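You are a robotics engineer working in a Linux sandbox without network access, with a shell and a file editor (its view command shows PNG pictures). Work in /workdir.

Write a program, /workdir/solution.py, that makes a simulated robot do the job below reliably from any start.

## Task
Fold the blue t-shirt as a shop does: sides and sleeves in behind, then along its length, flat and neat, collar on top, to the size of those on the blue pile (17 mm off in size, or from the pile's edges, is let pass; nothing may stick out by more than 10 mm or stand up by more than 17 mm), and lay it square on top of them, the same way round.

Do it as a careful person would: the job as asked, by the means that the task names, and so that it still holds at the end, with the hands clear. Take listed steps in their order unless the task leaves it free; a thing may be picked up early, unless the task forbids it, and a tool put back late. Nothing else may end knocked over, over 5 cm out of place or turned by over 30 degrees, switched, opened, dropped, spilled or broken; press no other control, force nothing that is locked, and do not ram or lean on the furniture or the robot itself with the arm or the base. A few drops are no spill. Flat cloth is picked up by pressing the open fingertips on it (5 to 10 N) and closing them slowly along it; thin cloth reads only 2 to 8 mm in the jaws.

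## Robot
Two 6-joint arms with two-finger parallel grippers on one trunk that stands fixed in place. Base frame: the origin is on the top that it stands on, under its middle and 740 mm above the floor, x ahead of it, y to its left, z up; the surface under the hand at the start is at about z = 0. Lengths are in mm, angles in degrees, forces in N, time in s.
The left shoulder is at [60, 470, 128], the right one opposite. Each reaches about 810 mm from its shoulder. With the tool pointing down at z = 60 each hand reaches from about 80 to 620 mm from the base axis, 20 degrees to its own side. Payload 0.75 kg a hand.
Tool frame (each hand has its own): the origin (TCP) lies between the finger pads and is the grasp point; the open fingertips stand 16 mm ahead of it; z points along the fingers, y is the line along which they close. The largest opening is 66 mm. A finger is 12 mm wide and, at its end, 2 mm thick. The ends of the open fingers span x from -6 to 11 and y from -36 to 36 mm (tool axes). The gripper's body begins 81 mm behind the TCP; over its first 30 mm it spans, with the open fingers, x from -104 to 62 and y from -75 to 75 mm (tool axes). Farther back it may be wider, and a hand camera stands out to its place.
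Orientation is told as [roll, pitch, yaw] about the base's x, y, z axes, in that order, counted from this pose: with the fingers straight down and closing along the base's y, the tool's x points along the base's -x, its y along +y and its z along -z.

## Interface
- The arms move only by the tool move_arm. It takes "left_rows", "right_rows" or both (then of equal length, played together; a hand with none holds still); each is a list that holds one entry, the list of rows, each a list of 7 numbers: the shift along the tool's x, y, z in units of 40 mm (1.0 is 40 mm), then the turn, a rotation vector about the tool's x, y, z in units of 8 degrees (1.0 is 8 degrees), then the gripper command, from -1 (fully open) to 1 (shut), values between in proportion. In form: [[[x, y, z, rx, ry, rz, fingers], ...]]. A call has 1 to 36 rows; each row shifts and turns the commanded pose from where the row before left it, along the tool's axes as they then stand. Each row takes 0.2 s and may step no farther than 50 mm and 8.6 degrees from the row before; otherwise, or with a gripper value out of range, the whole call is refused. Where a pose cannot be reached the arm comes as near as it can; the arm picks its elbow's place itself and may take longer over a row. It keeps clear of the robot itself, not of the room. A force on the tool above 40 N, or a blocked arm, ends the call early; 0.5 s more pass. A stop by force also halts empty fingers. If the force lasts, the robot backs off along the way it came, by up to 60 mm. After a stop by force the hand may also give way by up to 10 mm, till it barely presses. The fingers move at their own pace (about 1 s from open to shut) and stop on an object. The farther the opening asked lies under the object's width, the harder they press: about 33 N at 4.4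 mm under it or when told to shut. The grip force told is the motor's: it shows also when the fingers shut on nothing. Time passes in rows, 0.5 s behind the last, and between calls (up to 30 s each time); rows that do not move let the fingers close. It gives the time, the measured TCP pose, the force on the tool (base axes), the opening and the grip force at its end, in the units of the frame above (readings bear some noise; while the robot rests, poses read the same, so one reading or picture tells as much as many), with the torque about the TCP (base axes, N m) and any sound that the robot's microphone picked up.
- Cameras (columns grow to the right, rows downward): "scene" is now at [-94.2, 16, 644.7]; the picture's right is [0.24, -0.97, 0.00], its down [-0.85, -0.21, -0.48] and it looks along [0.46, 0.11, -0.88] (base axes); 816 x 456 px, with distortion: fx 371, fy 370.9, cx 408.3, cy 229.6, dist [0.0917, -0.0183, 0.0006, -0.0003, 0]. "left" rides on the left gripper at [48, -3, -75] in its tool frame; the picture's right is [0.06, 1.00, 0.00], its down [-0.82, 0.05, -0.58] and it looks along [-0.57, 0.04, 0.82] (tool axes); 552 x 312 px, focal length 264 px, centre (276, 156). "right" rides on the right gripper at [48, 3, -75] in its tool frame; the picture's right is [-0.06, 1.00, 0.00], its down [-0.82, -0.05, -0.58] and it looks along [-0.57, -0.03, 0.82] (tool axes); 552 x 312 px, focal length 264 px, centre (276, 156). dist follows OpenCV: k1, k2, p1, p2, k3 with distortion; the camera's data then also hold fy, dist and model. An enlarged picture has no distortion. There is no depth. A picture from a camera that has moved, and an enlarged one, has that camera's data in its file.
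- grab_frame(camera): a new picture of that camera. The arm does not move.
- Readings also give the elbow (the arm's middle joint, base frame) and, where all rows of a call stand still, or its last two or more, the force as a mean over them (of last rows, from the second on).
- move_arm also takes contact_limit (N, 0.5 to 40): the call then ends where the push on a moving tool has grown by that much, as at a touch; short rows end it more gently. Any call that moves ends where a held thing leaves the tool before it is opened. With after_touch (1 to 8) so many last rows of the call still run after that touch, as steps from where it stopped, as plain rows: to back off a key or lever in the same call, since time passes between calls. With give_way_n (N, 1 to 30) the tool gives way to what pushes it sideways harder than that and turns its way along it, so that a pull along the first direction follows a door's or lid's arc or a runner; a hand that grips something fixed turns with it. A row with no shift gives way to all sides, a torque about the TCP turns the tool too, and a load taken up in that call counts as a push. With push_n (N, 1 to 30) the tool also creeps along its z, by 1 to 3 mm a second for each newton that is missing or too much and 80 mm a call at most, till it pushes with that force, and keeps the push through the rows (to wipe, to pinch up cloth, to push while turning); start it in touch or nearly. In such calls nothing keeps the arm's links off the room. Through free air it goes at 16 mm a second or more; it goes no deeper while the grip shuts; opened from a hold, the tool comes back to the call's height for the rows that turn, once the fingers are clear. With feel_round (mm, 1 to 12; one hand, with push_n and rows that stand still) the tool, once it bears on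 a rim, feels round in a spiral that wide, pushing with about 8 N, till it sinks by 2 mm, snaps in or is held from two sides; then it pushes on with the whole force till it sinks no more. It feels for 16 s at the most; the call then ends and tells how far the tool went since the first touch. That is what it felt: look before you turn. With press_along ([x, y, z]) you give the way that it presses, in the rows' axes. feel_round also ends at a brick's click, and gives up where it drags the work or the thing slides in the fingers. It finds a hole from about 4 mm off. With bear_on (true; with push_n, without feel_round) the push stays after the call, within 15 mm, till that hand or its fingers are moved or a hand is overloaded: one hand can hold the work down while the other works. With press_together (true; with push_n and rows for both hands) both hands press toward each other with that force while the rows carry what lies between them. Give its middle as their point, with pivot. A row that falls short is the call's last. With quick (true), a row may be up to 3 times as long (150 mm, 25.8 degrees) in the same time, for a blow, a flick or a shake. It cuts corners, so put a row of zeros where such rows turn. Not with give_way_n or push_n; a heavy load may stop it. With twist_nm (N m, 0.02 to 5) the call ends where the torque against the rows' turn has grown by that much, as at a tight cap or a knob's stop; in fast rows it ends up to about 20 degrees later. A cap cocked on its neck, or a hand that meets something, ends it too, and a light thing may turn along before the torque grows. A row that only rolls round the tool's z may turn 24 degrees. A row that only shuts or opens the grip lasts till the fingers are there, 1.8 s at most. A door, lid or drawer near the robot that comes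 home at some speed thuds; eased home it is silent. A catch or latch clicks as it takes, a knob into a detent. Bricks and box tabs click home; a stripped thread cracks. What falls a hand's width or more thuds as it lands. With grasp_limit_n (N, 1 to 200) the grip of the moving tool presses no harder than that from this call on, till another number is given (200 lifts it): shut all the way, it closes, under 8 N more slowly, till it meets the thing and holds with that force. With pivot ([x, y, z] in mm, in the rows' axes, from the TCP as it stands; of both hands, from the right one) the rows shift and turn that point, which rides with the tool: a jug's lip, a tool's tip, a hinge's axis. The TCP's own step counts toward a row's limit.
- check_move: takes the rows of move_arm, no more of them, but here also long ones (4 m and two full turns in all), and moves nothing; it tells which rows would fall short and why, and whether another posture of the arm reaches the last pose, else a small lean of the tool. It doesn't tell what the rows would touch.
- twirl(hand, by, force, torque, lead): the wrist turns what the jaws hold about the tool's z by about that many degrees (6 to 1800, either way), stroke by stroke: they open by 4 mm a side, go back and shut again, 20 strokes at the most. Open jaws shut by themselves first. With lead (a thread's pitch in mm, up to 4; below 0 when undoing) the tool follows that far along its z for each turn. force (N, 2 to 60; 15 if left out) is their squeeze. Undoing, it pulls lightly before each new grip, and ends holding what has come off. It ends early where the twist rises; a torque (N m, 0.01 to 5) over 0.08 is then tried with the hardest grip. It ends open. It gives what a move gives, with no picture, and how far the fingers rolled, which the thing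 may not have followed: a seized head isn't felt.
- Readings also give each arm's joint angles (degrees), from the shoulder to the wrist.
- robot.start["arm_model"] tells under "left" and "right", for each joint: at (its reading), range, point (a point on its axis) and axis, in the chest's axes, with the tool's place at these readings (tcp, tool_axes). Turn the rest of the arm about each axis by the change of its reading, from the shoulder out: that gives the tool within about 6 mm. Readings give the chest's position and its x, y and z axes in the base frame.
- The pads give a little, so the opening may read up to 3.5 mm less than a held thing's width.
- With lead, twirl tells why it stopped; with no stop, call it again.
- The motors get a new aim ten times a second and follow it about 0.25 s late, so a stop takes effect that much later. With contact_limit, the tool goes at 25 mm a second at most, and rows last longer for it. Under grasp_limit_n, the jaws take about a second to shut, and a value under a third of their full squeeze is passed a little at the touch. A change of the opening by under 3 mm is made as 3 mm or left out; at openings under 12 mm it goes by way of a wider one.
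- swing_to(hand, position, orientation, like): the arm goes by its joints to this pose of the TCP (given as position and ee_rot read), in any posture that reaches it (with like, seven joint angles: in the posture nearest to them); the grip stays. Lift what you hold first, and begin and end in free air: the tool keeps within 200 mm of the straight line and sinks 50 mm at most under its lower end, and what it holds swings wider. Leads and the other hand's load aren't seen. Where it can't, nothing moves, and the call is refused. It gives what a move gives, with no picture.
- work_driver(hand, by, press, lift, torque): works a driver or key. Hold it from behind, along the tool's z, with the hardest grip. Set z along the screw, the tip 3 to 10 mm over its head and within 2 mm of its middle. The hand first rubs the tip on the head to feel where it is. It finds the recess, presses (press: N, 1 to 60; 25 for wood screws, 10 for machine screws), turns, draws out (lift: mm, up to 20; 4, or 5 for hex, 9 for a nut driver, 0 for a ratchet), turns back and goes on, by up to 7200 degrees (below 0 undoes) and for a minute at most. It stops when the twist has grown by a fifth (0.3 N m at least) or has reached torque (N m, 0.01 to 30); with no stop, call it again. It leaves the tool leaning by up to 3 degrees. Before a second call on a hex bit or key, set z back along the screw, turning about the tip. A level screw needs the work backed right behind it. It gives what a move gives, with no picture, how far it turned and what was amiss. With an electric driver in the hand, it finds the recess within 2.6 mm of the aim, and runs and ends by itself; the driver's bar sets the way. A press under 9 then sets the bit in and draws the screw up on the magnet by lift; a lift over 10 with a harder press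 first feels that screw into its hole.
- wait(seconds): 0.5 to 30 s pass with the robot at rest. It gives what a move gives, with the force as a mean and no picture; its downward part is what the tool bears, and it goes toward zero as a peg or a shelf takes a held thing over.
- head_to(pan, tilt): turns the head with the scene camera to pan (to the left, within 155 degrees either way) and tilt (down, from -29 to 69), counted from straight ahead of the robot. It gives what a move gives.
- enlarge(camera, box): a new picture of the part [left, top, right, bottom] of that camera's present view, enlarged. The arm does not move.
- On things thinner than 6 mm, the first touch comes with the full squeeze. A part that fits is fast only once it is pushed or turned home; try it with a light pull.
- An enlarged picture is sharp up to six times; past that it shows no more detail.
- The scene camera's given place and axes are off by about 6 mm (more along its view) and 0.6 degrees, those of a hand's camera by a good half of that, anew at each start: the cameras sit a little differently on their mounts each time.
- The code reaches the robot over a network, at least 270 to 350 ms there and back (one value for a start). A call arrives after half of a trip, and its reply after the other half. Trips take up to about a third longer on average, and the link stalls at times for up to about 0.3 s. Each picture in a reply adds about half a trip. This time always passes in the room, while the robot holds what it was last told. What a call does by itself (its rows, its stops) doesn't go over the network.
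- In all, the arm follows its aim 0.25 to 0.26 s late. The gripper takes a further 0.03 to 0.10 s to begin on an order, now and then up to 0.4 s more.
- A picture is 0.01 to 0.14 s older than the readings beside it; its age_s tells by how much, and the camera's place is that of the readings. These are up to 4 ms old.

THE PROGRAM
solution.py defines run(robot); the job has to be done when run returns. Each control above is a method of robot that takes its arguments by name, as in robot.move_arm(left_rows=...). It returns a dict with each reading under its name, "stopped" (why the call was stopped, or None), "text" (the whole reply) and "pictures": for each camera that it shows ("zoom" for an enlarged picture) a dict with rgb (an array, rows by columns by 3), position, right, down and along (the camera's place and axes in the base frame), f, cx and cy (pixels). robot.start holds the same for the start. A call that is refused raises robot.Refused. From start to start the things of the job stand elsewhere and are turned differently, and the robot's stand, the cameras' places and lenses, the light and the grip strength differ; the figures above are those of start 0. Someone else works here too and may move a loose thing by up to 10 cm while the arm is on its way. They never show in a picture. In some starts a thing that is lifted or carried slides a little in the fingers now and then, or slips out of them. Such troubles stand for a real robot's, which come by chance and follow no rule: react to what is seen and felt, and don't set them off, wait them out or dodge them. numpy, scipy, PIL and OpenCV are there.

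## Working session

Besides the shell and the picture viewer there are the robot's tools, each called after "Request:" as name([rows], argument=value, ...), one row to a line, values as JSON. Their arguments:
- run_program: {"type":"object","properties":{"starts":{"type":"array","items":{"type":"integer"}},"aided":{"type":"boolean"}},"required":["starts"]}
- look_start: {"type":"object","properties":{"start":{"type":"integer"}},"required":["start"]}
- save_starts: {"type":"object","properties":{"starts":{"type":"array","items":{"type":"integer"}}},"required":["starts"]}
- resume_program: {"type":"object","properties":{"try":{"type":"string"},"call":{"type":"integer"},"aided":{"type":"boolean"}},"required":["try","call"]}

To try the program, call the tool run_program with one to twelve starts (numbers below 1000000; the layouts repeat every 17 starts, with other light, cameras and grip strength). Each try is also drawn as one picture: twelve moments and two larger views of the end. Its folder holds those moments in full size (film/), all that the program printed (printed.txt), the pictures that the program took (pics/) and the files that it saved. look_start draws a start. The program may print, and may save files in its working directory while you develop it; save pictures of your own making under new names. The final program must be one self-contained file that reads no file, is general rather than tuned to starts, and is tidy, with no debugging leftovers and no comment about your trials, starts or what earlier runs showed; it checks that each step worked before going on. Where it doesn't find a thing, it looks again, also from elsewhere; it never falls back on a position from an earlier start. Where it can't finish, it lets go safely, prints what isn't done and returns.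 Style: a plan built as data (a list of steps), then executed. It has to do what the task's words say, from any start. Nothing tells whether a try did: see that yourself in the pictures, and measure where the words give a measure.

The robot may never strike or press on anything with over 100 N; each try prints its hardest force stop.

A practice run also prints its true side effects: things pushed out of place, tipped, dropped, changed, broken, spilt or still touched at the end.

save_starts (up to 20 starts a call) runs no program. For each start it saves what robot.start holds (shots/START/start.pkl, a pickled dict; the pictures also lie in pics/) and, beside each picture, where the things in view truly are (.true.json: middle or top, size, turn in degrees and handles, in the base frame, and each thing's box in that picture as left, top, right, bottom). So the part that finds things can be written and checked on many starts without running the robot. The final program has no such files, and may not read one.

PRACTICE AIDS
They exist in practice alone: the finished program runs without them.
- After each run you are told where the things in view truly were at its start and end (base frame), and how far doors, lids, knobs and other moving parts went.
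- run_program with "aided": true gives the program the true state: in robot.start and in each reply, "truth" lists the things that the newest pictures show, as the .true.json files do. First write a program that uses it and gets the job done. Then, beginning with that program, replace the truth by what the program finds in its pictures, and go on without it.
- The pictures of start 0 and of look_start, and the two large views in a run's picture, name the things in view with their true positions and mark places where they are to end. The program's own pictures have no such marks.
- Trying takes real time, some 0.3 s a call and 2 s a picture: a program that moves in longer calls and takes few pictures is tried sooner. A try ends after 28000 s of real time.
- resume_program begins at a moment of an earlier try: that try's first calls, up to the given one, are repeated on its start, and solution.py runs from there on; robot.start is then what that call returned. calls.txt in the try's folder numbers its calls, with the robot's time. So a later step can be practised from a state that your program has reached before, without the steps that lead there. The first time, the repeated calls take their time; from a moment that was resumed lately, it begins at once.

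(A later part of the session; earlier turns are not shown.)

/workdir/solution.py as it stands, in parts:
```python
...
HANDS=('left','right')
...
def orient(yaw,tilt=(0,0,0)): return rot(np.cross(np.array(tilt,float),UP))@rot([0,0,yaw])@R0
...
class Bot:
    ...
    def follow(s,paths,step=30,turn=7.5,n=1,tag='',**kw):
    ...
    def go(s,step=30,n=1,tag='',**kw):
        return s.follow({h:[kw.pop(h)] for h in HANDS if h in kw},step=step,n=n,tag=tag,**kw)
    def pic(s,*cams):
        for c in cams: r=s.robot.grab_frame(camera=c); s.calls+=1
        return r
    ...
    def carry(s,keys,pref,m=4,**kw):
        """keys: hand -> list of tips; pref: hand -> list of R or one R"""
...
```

```bash
cd /workdir; ls; ls runs dev; cat solution.py
```

```text
dev
pics
runs
shots
solution.py
start0
dev:
dry.py
lib0.py
lib1.py
lib2.py
sheet.py
tops.py
vis.py

runs:
002_start0
003_start0
003_start1
003_start4
004_start16
import numpy as np, cv2, time, pickle
HANDS=('left','right')
R0=np.diag([-1.,1,-1]); UP=np.array([0,0,1.]); FLAT=np.array([1.,1,0])
SH={'left':np.array([60,470,128.]),'right':np.array([60,-470,128.])}
TIP=16.; TOOL=215.7
def rot(v): return cv2.Rodrigues(np.radians(np.asarray(v,float)))[0]
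def rotvec(R): return np.degrees(cv2.Rodrigues(R)[0].ravel())
def rpy(r): return rot([0,0,r[2]])@rot([0,r[1],0])@rot([r[0],0,0])@R0
def to_rpy(R):
    M=R@R0; return np.degrees([np.arctan2(M[2,1],M[2,2]),-np.arcsin(np.clip(M[2,0],-1,1)),np.arctan2(M[1,0],M[0,0])])
def dirv(a): return np.array([np.cos(np.radians(a)),np.sin(np.radians(a)),0.])
def head(v): return np.degrees(np.arctan2(v[1],v[0]))
def wrap(a): return (a+180)%360-180
def orient(yaw,tilt=(0,0,0)): return rot(np.cross(np.array(tilt,float),UP))@rot([0,0,yaw])@R0
def margin(h,tip,Z,dmax=590,mast=172):
    """>0 where the arm reaches tip with tool axis Z (n x 3)"""
    W=tip-Z*TOOL; w=W-SH[h]; r=np.hypot(w[:,0],w[:,1]); d=np.hypot(r,w[:,2]); dc=np.clip(d,60,605)
    up=np.arctan2(r,w[:,2])-np.arccos((305.9**2+dc*dc-300**2)/(2*305.9*dc))
    fore=up+np.pi-np.arccos((305.9**2+300**2-dc*dc)/(2*305.9*300))
    e=w[:,:2]/r[:,None]; F=np.c_[e*np.sin(fore)[:,None],np.cos(fore)]
    pitch=np.degrees(np.arccos(np.clip((F*Z).sum(1),-1,1)))
    k=np.clip(-(e@SH[h][:2]),0,r); gap=np.linalg.norm(SH[h][:2]+e*k[:,None],axis=1)
    return np.min([dmax-d,d-170,(120-pitch)*3,(79-np.degrees(up))*5,gap-mast],axis=0)
_a,_b=np.meshgrid(np.arange(-100,100.1,2.5),np.arange(-100,100.1,2.5)); _m=np.hypot(_a,_b).ravel(); _k=_m<=100
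AXES=np.c_[np.c_[_a.ravel(),_b.ravel()]*(np.sin(np.radians(_m))/np.maximum(_m,1e-9))[:,None],-np.cos(np.radians(_m))][_k]
def reach(h,tip,R,**kw):
    z=R[:,2]
    if margin(h,tip,z[None],**kw)[0]>=0: return R
    m=margin(h,tip,AXES,**kw); i=np.argmax(AXES@z+np.minimum(m,0)*.2)
    if m[i]<-2: print('UNREACHABLE',h,tip.round(),m[i].round())
    c=np.cross(z,AXES[i]); n=np.linalg.norm(c)
    return R if n<1e-6 else rot(c/n*np.degrees(np.arctan2(n,z@AXES[i])))@R
def show(tag,r,hands=HANDS):
    s=f"{tag} t={r.get('time_s')} stop={r.get('stopped')}"
    for h in hands:
        R=rpy(r[h+'_ee_rot']); tip=np.array(r[h+'_position'])+R[:,2]*TIP
        s+=f"\n   {h} tip={tip.round(1).tolist()} r={r[h+'_ee_rot']} F={r[h+'_contact_force']} T={r[h+'_wrist_torque']} w={r[h+'_gripper_width']} gf={r[h+'_gripper_force']} q={r[h+'_joint angles']}"
    for l in r['text'].split('\n'):
        if 'reach' in l or 'sound' in l or 'left the' in l or 'slip' in l: s+='\n   !! '+l
    print(s,flush=True)
class Bot:
    def __init__(s,robot,state=None):
        s.robot=robot; r=robot.start; s.last=r; s.calls=0
        s.R={h:rpy(r[h+'_ee_rot']) for h in HANDS}
        s.p={h:np.array(r[h+'_position'],float)+s.R[h][:,2]*TIP for h in HANDS}
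        s.w={h:(r[h+'_gripper_width'] if r[h+'_gripper_force']<5 else 0.) for h in HANDS}
    def state(s,hands=HANDS): return {h:(s.p[h].round(1).tolist(),to_rpy(s.R[h]).round(1).tolist(),round(float(s.w[h]),1)) for h in hands}
    def tip(s,h): r=s.last; return np.array(r[h+'_position'])+rpy(r[h+'_ee_rot'])[:,2]*TIP
    def send(s,poses,tag='',**kw):
        rows={}
        for h,ks in poses.items():
            rows[h]=[]
            for p,R,w in ks:
                d=s.R[h].T@((p-R[:,2]*TIP)-(s.p[h]-s.R[h][:,2]*TIP))
                rows[h].append([*map(float,d/40),*map(float,rotvec(s.R[h].T@R)/8),float(np.clip(1-w/33,-1,1))])
                s.p[h],s.R[h],s.w[h]=np.array(p,float),R,w
        N=len(rows[h])
        for i in range(0,N,36):
            t=time.time()
            r=s.robot.move_arm(**{h+'_rows':[v[i:i+36]] for h,v in rows.items()},**kw); s.calls+=1
            show(f"[{s.calls}] {tag} n={N} {kw} real={time.time()-t:.1f} cmd={s.state(poses)}",r,poses)
        s.last=r
        return r
    def follow(s,paths,step=30,turn=7.5,n=1,tag='',**kw):
        keys={h:[(s.p[h],s.R[h],s.w[h])]+[tuple(a if a is not None else b for a,b in zip(k,(s.p[h],s.R[h],s.w[h]))) for k in ks] for h,ks in paths.items()}
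        K=len(next(iter(keys.values()))); cost=np.zeros(K); turns={}
        for h,ks in keys.items():
            turns[h]=[rotvec(a[1].T@b[1]) for a,b in zip(ks,ks[1:])]
            for i in range(1,K): cost[i]=max(cost[i],np.linalg.norm(np.array(ks[i][0])-ks[i-1][0])/step,np.linalg.norm(turns[h][i-1])/turn,1e-3)
        T=np.cumsum(cost); N=max(n,int(np.ceil(T[-1]-1e-6))); poses={h:[] for h in keys}
        for t in np.interp(np.linspace(0,T[-1],N+1)[1:],T,np.arange(K)):
            i=min(int(t),K-2); f=t-i
            for h,ks in keys.items():
                poses[h].append((np.array(ks[i][0])*(1-f)+np.array(ks[i+1][0])*f,ks[i][1]@rot(turns[h][i]*f),ks[i+1][2]))
        return s.send(poses,tag,**kw)
    def go(s,step=30,n=1,tag='',**kw):
        return s.follow({h:[kw.pop(h)] for h in HANDS if h in kw},step=step,n=n,tag=tag,**kw)
    def pic(s,*cams):
        for c in cams: r=s.robot.grab_frame(camera=c); s.calls+=1
        return r
    def force(s,h): return s.last[h+'_contact_force'][2]
    def pinch(s,grips,force=7,hover=20,pics=True):
        s.go(tag='hover',step=20,**{h:(p+UP*hover,R,w) for h,(p,R,w) in grips.items()})
        F0={h:np.clip(s.force(h),3,7) for h in grips}
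        fix={h:(grips[h][0]-s.tip(h))*FLAT for h in grips}
        s.go(tag='press',step=10,**{h:(p+fix[h]*.7-UP*8,R,w) for h,(p,R,w) in grips.items()})
        for i in range(3):
            miss={h:F0[h]+force-s.force(h) for h in grips}
            if max(miss.values())<2.5: break
            s.go(tag='press',step=10,**{h:(s.p[h]-UP*np.clip(miss[h]*1.1,-4,7),None,None) for h in grips})
        if pics: s.pic(*grips)
        s.send({h:[(s.p[h]-UP*.2*(k+1),s.R[h],w) for k,w in enumerate([grips[h][2]*.8,grips[h][2]*.6,grips[h][2]*.4,0,0,0])] for h in grips},'close')
        s.floor={h:s.tip(h)[2] for h in grips}
        if pics: s.pic(*grips)
    def resync(s,hands,lag):
        for h in hands:
            e=s.tip(h)+lag-s.p[h]; print('   resync',h,e.round(1))
            if abs(e[2])>3: s.p[h]=s.p[h]+UP*e[2]
    def carry(s,keys,pref,m=4,**kw):
        """keys: hand -> list of tips; pref: hand -> list of R or one R"""
        paths={}
        for h,ks in keys.items():
            ks=[s.p[h]]+[np.array(k,float) for k in ks]; Rs=pref[h] if isinstance(pref[h],list) else [pref[h]]*len(ks); paths[h]=[]
            for i in range(len(ks)-1):
                tv=rotvec(Rs[i].T@Rs[i+1])
                for f in np.arange(1,m+1)/m:
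                    p=ks[i]*(1-f)+ks[i+1]*f; paths[h].append((p,reach(h,p,Rs[i]@rot(tv*f)),None))
        return s.follow(paths,**kw)
def truth(r,name='blue t-shirt'): return [t for t in r['truth'] if t['name']==name]
def run(robot):
    b=Bot(robot)
    c=np.array(truth(robot.start)[0]['own_corners'],float); c[:,2]=0
    o=(c[0]+c[1])/2; v=(c[0]-c[1])/np.linalg.norm(c[0]-c[1]); u=np.array([v[1],-v[0],0]); th0=head(u)
    robot.head_to(pan=12,tilt=58); b.calls+=1
    H0=o+16*u-95*v; S0=o+408*u-95*v; span=392
    def least(h,p,yaw,d,lo=0):
        for tl in range(lo,50,2):
            R=orient(yaw,dirv(d)*tl)
            if min(margin(h,p+UP*z,R[:,2][None])[0] for z in (-10,50))>0: break
        return R,tl
    RL,tl=least('left',S0,th0,th0); RR,tr=least('right',H0,th0+180,th0+180,10)
    print('tilt',tl,tr,H0,S0)
    W=36
    b.go(tag='over',step=45,left=(S0+UP*50,RL,W),right=(H0+UP*50,RR,W))
    b.pinch({'left':(S0,RL,W),'right':(H0,RR,W)})
    b.go(tag='raise',step=20,left=(S0+UP*50+v*25,None,None),right=(H0+UP*50+v*25+u*4,None,None))
    b.resync(HANDS,UP*4)
    X0,Y0=140,15
    PL=orient(0,(tl,0,0)); PR=orient(180,(-tr,0,0))
    def line(keys,first=False,**kw):
        b.carry({'right':[[X0+16,Y0+y,z] for y,z in keys],'left':[[X0+16+span-4,Y0+y,z] for y,z in keys]},
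            {'left':[RL if first else PL]+[PL]*len(keys),'right':[RR if first else PR]+[PR]*len(keys)},**kw)
    line([(80,220),(40,365),(-25,365)],True,tag='hang',step=35); b.pic('scene')
    line([(200,175)],tag='lay1'); b.pic('scene')
    line([(107,92)],tag='lay2'); b.pic('scene')
    line([(12,8)],tag='lay3',step=20); b.pic('scene','left','right')
    b.go(tag='open',left=(b.p['left']+UP*1,None,24),right=(b.p['right']+UP*1,None,24),n=3)
    b.go(tag='up',left=(b.p['left']+UP*60,None,None),right=(b.p['right']+UP*60,None,None))
    b.go(tag='away',step=45,left=([380,430,200],orient(-90),None),right=([330,-330,200],orient(90),None))
    b.pic('scene'); robot.enlarge(camera='scene',box=[270,130,590,340]); b.calls+=1
    PL=orient(-90,(0,-25,0)); PR=orient(90,(0,25,0))
    L0=np.array([X0+212,Y0+189-16,5.]); Q0=np.array([X0+212,Y0+16,5.]); W=40
    b.go(tag='over',step=45,left=(L0+UP*60,PL,W),right=(Q0+UP*60,PR,W))
    b.pinch({'left':(L0,PL,W),'right':(Q0,PR,W)})
    b.go(tag='raise',step=20,left=(L0+UP*50,None,None),right=(Q0+UP*50,None,None))
    b.resync(HANDS,UP*4)
    def line(keys,**kw):
        b.carry({'right':[[x,Q0[1],z] for x,z in keys],'left':[[x,L0[1],z] for x,z in keys]},{'left':PL,'right':PR},**kw)
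    line([(352,250),(450,250)],tag='hang'); b.pic('scene')
    line([(190,14)],tag='lay'); b.pic('scene','left','right')
    b.go(tag='open',left=(b.p['left']+UP*1,None,30),right=(b.p['right']+UP*1,None,30),n=3)
    b.go(tag='up',left=(b.p['left']+UP*60,None,None),right=(b.p['right']+UP*60,None,None))
    b.go(tag='away',step=45,left=([380,430,200],orient(-90),None),right=([330,-330,200],orient(90),None))
    b.pic('scene'); robot.enlarge(camera='scene',box=[270,130,590,340])
```

```bash
cd /workdir; cat dev/dry.py; cat dev/vis.py; cat dev/tops.py; cat dev/sheet.py
```

```text
"""kinematic dry run of solution.py: no cloth, rows are checked and followed exactly"""
import sys,pickle,json,numpy as np,importlib.util,copy
sp=importlib.util.spec_from_file_location('sol','/workdir/solution.py'); S=importlib.util.module_from_spec(sp); sp.loader.exec_module(S)
from scipy.spatial.transform import Rotation as Rot
R0=np.diag([-1.,1,-1]); SH={'left':np.array([60,470,128.]),'right':np.array([60,-470,128.])}
def ik(h,C,R):
    w=C-R[:,2]*199.7-SH[h]; r=np.hypot(w[0],w[1]); d=np.hypot(r,w[2]); a1=np.degrees(np.arctan2(w[1],w[0])); dd=min(d,605.8)
    up=np.degrees(np.arctan2(r,w[2])-np.arccos((305.9**2+dd*dd-9e4)/(2*305.9*dd))); bend=180-np.degrees(np.arccos((305.9**2+9e4-dd*dd)/(2*305.9*300)))
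    F=Rot.from_euler('ZY',[a1,up+bend],degrees=True).as_matrix(); a5,a6,a7=Rot.from_matrix(F.T@R).as_euler('ZYZ',degrees=True)
    return np.array([a1,up-11.3,bend+11.3,a5,a6,a7,d])
class Robot:
    class Refused(Exception): pass
    def __init__(s,i):
        s.start=pickle.load(open(f'/workdir/shots/{i}/start.pkl','rb')); s.start['truth']=json.load(open(f'/workdir/shots/{i}/pics/000_scene.true.json'))['things']
        s.C={h:np.array(s.start[h+'_position']) for h in SH}; s.R={h:Rot.from_euler('xyz',s.start[h+'_ee_rot'],degrees=True).as_matrix()@R0 for h in SH}; s.w={h:66 for h in SH}; s.t=0; s.q={}
    def reply(s):
        r=dict(s.start); r['text']=''; r['time_s']=round(s.t,1)
        for h in SH:
            r[h+'_position']=s.C[h].round(1).tolist(); r[h+'_ee_rot']=Rot.from_matrix(s.R[h]@R0).as_euler('xyz',degrees=True).round(1).tolist(); r[h+'_gripper_width']=max(s.w[h],3)
            r[h+'_contact_force']=[0,0,14 if s.C[h][2]<20 else 3]; r[h+'_joint angles']=ik(h,s.C[h],s.R[h]).round().tolist()
        return r
    def move_arm(s,**kw):
        for h in SH:
            for n,row in enumerate(kw.get(h+'_rows',[[]])[0]):
                assert np.linalg.norm(row[:3])*40<=50.01 and np.linalg.norm(row[3:6])*8<=8.6,(h,row)
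                s.C[h]=s.C[h]+s.R[h]@row[:3]*40; s.R[h]=s.R[h]@Rot.from_rotvec(np.array(row[3:6])*8,degrees=True).as_matrix(); s.w[h]=33*(1-row[6])
                q=ik(h,s.C[h],s.R[h])
                if q[6]>604 or q[1]>70 or q[4]>125 or q[4]<8 or abs(q[5])>173 or (h in s.q and abs(q-s.q[h])[3:6].max()>40): print('   DRY WARN',h,n,s.C[h].round(),q.round())
                s.q[h]=q
        s.t+=.85+.2*max(len(kw.get(h+'_rows',[[]])[0]) for h in SH); return s.reply()
    def __getattr__(s,n): return lambda **kw: s.reply()
for i in sys.argv[1:]: print('=====',i); S.run(Robot(int(i)))
import pickle, numpy as np, cv2, json
from PIL import Image
def load(path):
    p=json.load(open(path.replace('.png','.json')))
    p={k:(np.array(v,float) if isinstance(v,list) else v) for k,v in p.items()}
    p['rgb']=np.array(Image.open(path).convert('RGB')); return p
def project(p,P):
    d=P-p['position']; x=d@p['right']; y=d@p['down']; z=d@p['along']
    z=np.maximum(z,1e-3)
    x=x/z;y=y/z
    if p.get('dist') is not None:
        k1,k2,p1,p2,k3=p['dist']; r2=np.minimum(x*x+y*y,4); g=1+k1*r2+k2*r2*r2+k3*r2**3
        x,y=x*g+2*p1*x*y+p2*(r2+2*x*x), y*g+p1*(r2+2*y*y)+2*p2*x*y
    return p['cx']+p['f']*x, p['cy']+p.get('fy',p['f'])*y
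def top(p,z=0,x0=-100,x1=700,y0=-450,y1=550,s=1,grid=True):
    X,Y=np.meshgrid(np.arange(x1,x0,-s),np.arange(y1,y0,-s),indexing='ij')
    u,v=project(p,np.stack([X,Y,np.full(X.shape,z)],-1).astype(float))
    im=cv2.remap(p['rgb'],u.astype('f4'),v.astype('f4'),cv2.INTER_CUBIC)
    if grid:
        for x in range(-200,900,50):
            for y in range(-600,700,50):
                c=(int(round((y1-y)/s)),int(round((x1-x)/s))); cv2.circle(im,c,1,(255,255,0),-1)
            if x%100==0: cv2.putText(im,str(x),(2,int((x1-x)/s)+4),0,.4,(255,255,0))
        for y in range(-600,700,100): cv2.putText(im,str(y),(int((y1-y)/s)-12,12),0,.4,(255,255,0))
    return im
import sys; sys.path.insert(0,'/workdir/dev')
from vis import *
box=[float(a) for a in sys.argv[1].split(',')]; cols=int(sys.argv[2]); ims=[]
for f in sys.argv[3:]:
    im=top(load(f),z=box[5] if len(box)>5 else 5,x0=box[0],x1=box[1],y0=box[2],y1=box[3],s=box[4])
    cv2.putText(im,'/'.join(f.split('/')[-3::2]),(30,im.shape[0]-6),0,.45,(255,255,255)); ims.append(im)
while len(ims)%cols: ims.append(ims[0]*0)
Image.fromarray(np.vstack([np.hstack(ims[i:i+cols]) for i in range(0,len(ims),cols)])).save('/tmp/t.png')
import sys,glob,os
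from PIL import Image, ImageDraw
def sheet(files,out,cols=3,w=560):
    ims=[Image.open(f).convert('RGB') for f in files]
    ims=[im.resize((w,int(im.height*w/im.width)),Image.LANCZOS) for im in ims]
    h=max(im.height for im in ims); rows=(len(ims)+cols-1)//cols
    W=Image.new('RGB',(w*cols,h*rows))
    for j,(im,f) in enumerate(zip(ims,files)):
        ImageDraw.Draw(im).text((3,3),'/'.join(f.split('/')[-3:]).replace('/pics','').replace('runs/',''),fill=(255,255,0))
        W.paste(im,(w*(j%cols),h*(j//cols)))
    W.save(out)
if __name__=='__main__':
    sheet(sys.argv[4:],sys.argv[1],int(sys.argv[2]),int(sys.argv[3]))
```

View /workdir/start0/pics/000_scene.png

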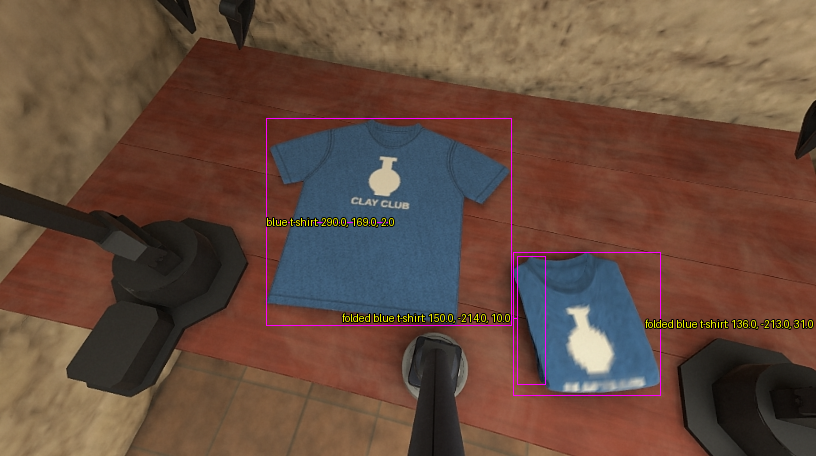

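```bash
cd /workdir; python3 - <<'E'
s=open('solution.py').read()
s=s.replace("""    b.go(tag='over',step=45,left=(S0+UP*50,RL,W),right=(H0+UP*50,RR,W))
""","""    b.follow({'left':[((b.p['left']+S0+UP*150)/2,orient(0),W),(S0+UP*50,RL,W)],'right':[(np.array([300,-100,200.]),orient(90),W),(H0+UP*50,RR,W)]},tag='over',step=45)
""")
s=s.replace("""    b.go(tag='up',left=(b.p['left']+UP*60,None,None),right=(b.p['right']+UP*60,None,None))
    b.go(tag='away',step=45,left=([380,430,200],orient(-90),None),right=([330,-330,200],orient(90),None))
    b.pic('scene'); robot.enlarge(camera='scene',box=[270,130,590,340]); b.calls+=1""","""    b.carry({h:[b.p[h]+UP*60] for h in HANDS},{h:b.R[h] for h in HANDS},tag='up')
    b.go(tag='away',step=45,left=([380,430,200],orient(-90),None),right=([330,-330,200],orient(90),None))
    b.pic('scene'); robot.enlarge(camera='scene',box=[270,130,590,340]); b.calls+=1""")
open('solution.py','w').write(s)
E
for i in 0 1 2 3 4 5; do python3 dev/dry.py $i | grep -E "WARN|UNREACH|=====|tilt|Error" | head -12; done
```

```text
===== 0
tilt 0 30 [87.31522043 48.61559259  0.        ] [476.46686298  95.78548865   0.        ]
===== 1
tilt 22 22 [ 92.0921603  -40.01754962   0.        ] [479.64216324  18.88062712   0.        ]
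===== 2
tilt 0 48 [89.69166951 76.4229469   0.        ] [471.9090608  163.45090676   0.        ]
   DRY WARN right 26 [101.  79.  61.] [  72.   71.   13.   45.  116. -108.  615.]
   DRY WARN right 0 [101.  79.  46.] [  72.   73.   13.   45.  115. -109.  613.]
   DRY WARN right 1 [101.  79.  31.] [  72.   74.   13.   44.  114. -110.  612.]
   DRY WARN right 0 [101.  79.  21.] [  72.   75.   13.   44.  113. -110.  612.]
   DRY WARN right 1 [101.  79.  12.] [  72.   76.   13.   44.  113. -111.  611.]
   DRY WARN right 2 [101.  79.   3.] [  72.   77.   13.   44.  112. -112.  611.]
   DRY WARN right 0 [101.  79.   3.] [  72.   77.   13.   44.  112. -112.  611.]
   DRY WARN right 1 [101.  79.   2.] [  72.   77.   13.   44.  112. -112.  611.]
   DRY WARN right 2 [101.  79.   2.] [  72.   77.   13.   44.  112. -112.  611.]
   DRY WARN right 3 [101.  79.   2.] [  72.   77.   13.   44.  112. -112.  611.]
===== 3
tilt 18 30 [76.53411126 33.04079541  0.        ] [467.33755105   2.43570675   0.        ]
===== 4
tilt 0 48 [103.4253371   59.08620921   0.        ] [473.50930254 188.32187968   0.        ]
   DRY WARN right 27 [115.  63.  61.] [  71.   71.   13.   43.  121. -113.  617.]
   DRY WARN right 0 [115.  63.  46.] [  71.   73.   13.   43.  120. -115.  616.]
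   DRY WARN right 1 [115.  63.  31.] [  71.   74.   13.   42.  119. -116.  615.]
   DRY WARN right 0 [115.  63.  21.] [  71.   75.   13.   42.  118. -116.  614.]
   DRY WARN right 1 [115.  63.  12.] [  71.   76.   13.   41.  118. -117.  614.]
   DRY WARN right 2 [115.  63.   3.] [  71.   77.   13.   41.  117. -118.  614.]
   DRY WARN right 0 [115.  63.   3.] [  71.   77.   13.   41.  117. -118.  614.]
   DRY WARN right 1 [115.  63.   2.] [  71.   77.   13.   41.  117. -118.  614.]
   DRY WARN right 2 [115.  63.   2.] [  71.   77.   13.   41.  117. -118.  614.]
   DRY WARN right 3 [115.  63.   2.] [  71.   77.   13.   41.  117. -118.  614.]
===== 5
tilt 0 24 [ 94.30038625 -27.77157889   0.        ] [472.0499413   76.96272142   0.        ]
```

```bash
cd /workdir; for i in 6 7 8 9 10 11 12 13 14 15 16; do python3 dev/dry.py $i | grep -E "WARN|UNREACH|=====|tilt|Error" | head -4; done
```

```text
===== 6
tilt 0 32 [87.81800903 62.0484082   0.        ] [477.8957842 100.8211991   0.       ]
===== 7
tilt 0 28 [103.12745346  63.24514269   0.        ] [483.35396724 158.5960641    0.        ]
   DRY WARN right 3 [108.  90.  64.] [  77.   67.   13.   27.  111. -110.  610.]
===== 8
tilt 16 26 [91.35517187 24.64799327  0.        ] [483.33926504  28.17938149   0.        ]
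===== 9
tilt 6 20 [103.30038625 -38.77157889   0.        ] [481.0499413   65.96272142   0.        ]
===== 10
tilt 0 48 [107.32953081  62.96700813   0.        ] [480.48796573 183.03691463   0.        ]
   DRY WARN right 27 [119.  67.  61.] [  71.   72.   13.   44.  120. -113.  619.]
   DRY WARN right 0 [119.  67.  46.] [  71.   73.   13.   43.  119. -114.  618.]
===== 11
tilt 0 22 [109.44562092  12.26384955   0.        ] [484.49024726 126.30563248   0.        ]
===== 12
tilt 0 26 [ 93.26865958 -23.07452061   0.        ] [467.88305247  92.37268223   0.        ]
===== 13
tilt 0 28 [95.12581395 -4.37131231  0.        ] [460.84553978 136.74240827   0.        ]
===== 14
tilt 0 20 [118.93668388  -5.32376921   0.        ] [475.67928133 157.15305734   0.        ]
===== 15
tilt 0 28 [84.82478278  4.37210411  0.        ] [468.32870267  85.54317918   0.        ]
===== 16
tilt 0 34 [82.40853054 20.59770283  0.        ] [446.77528523 165.16902807   0.        ]
```

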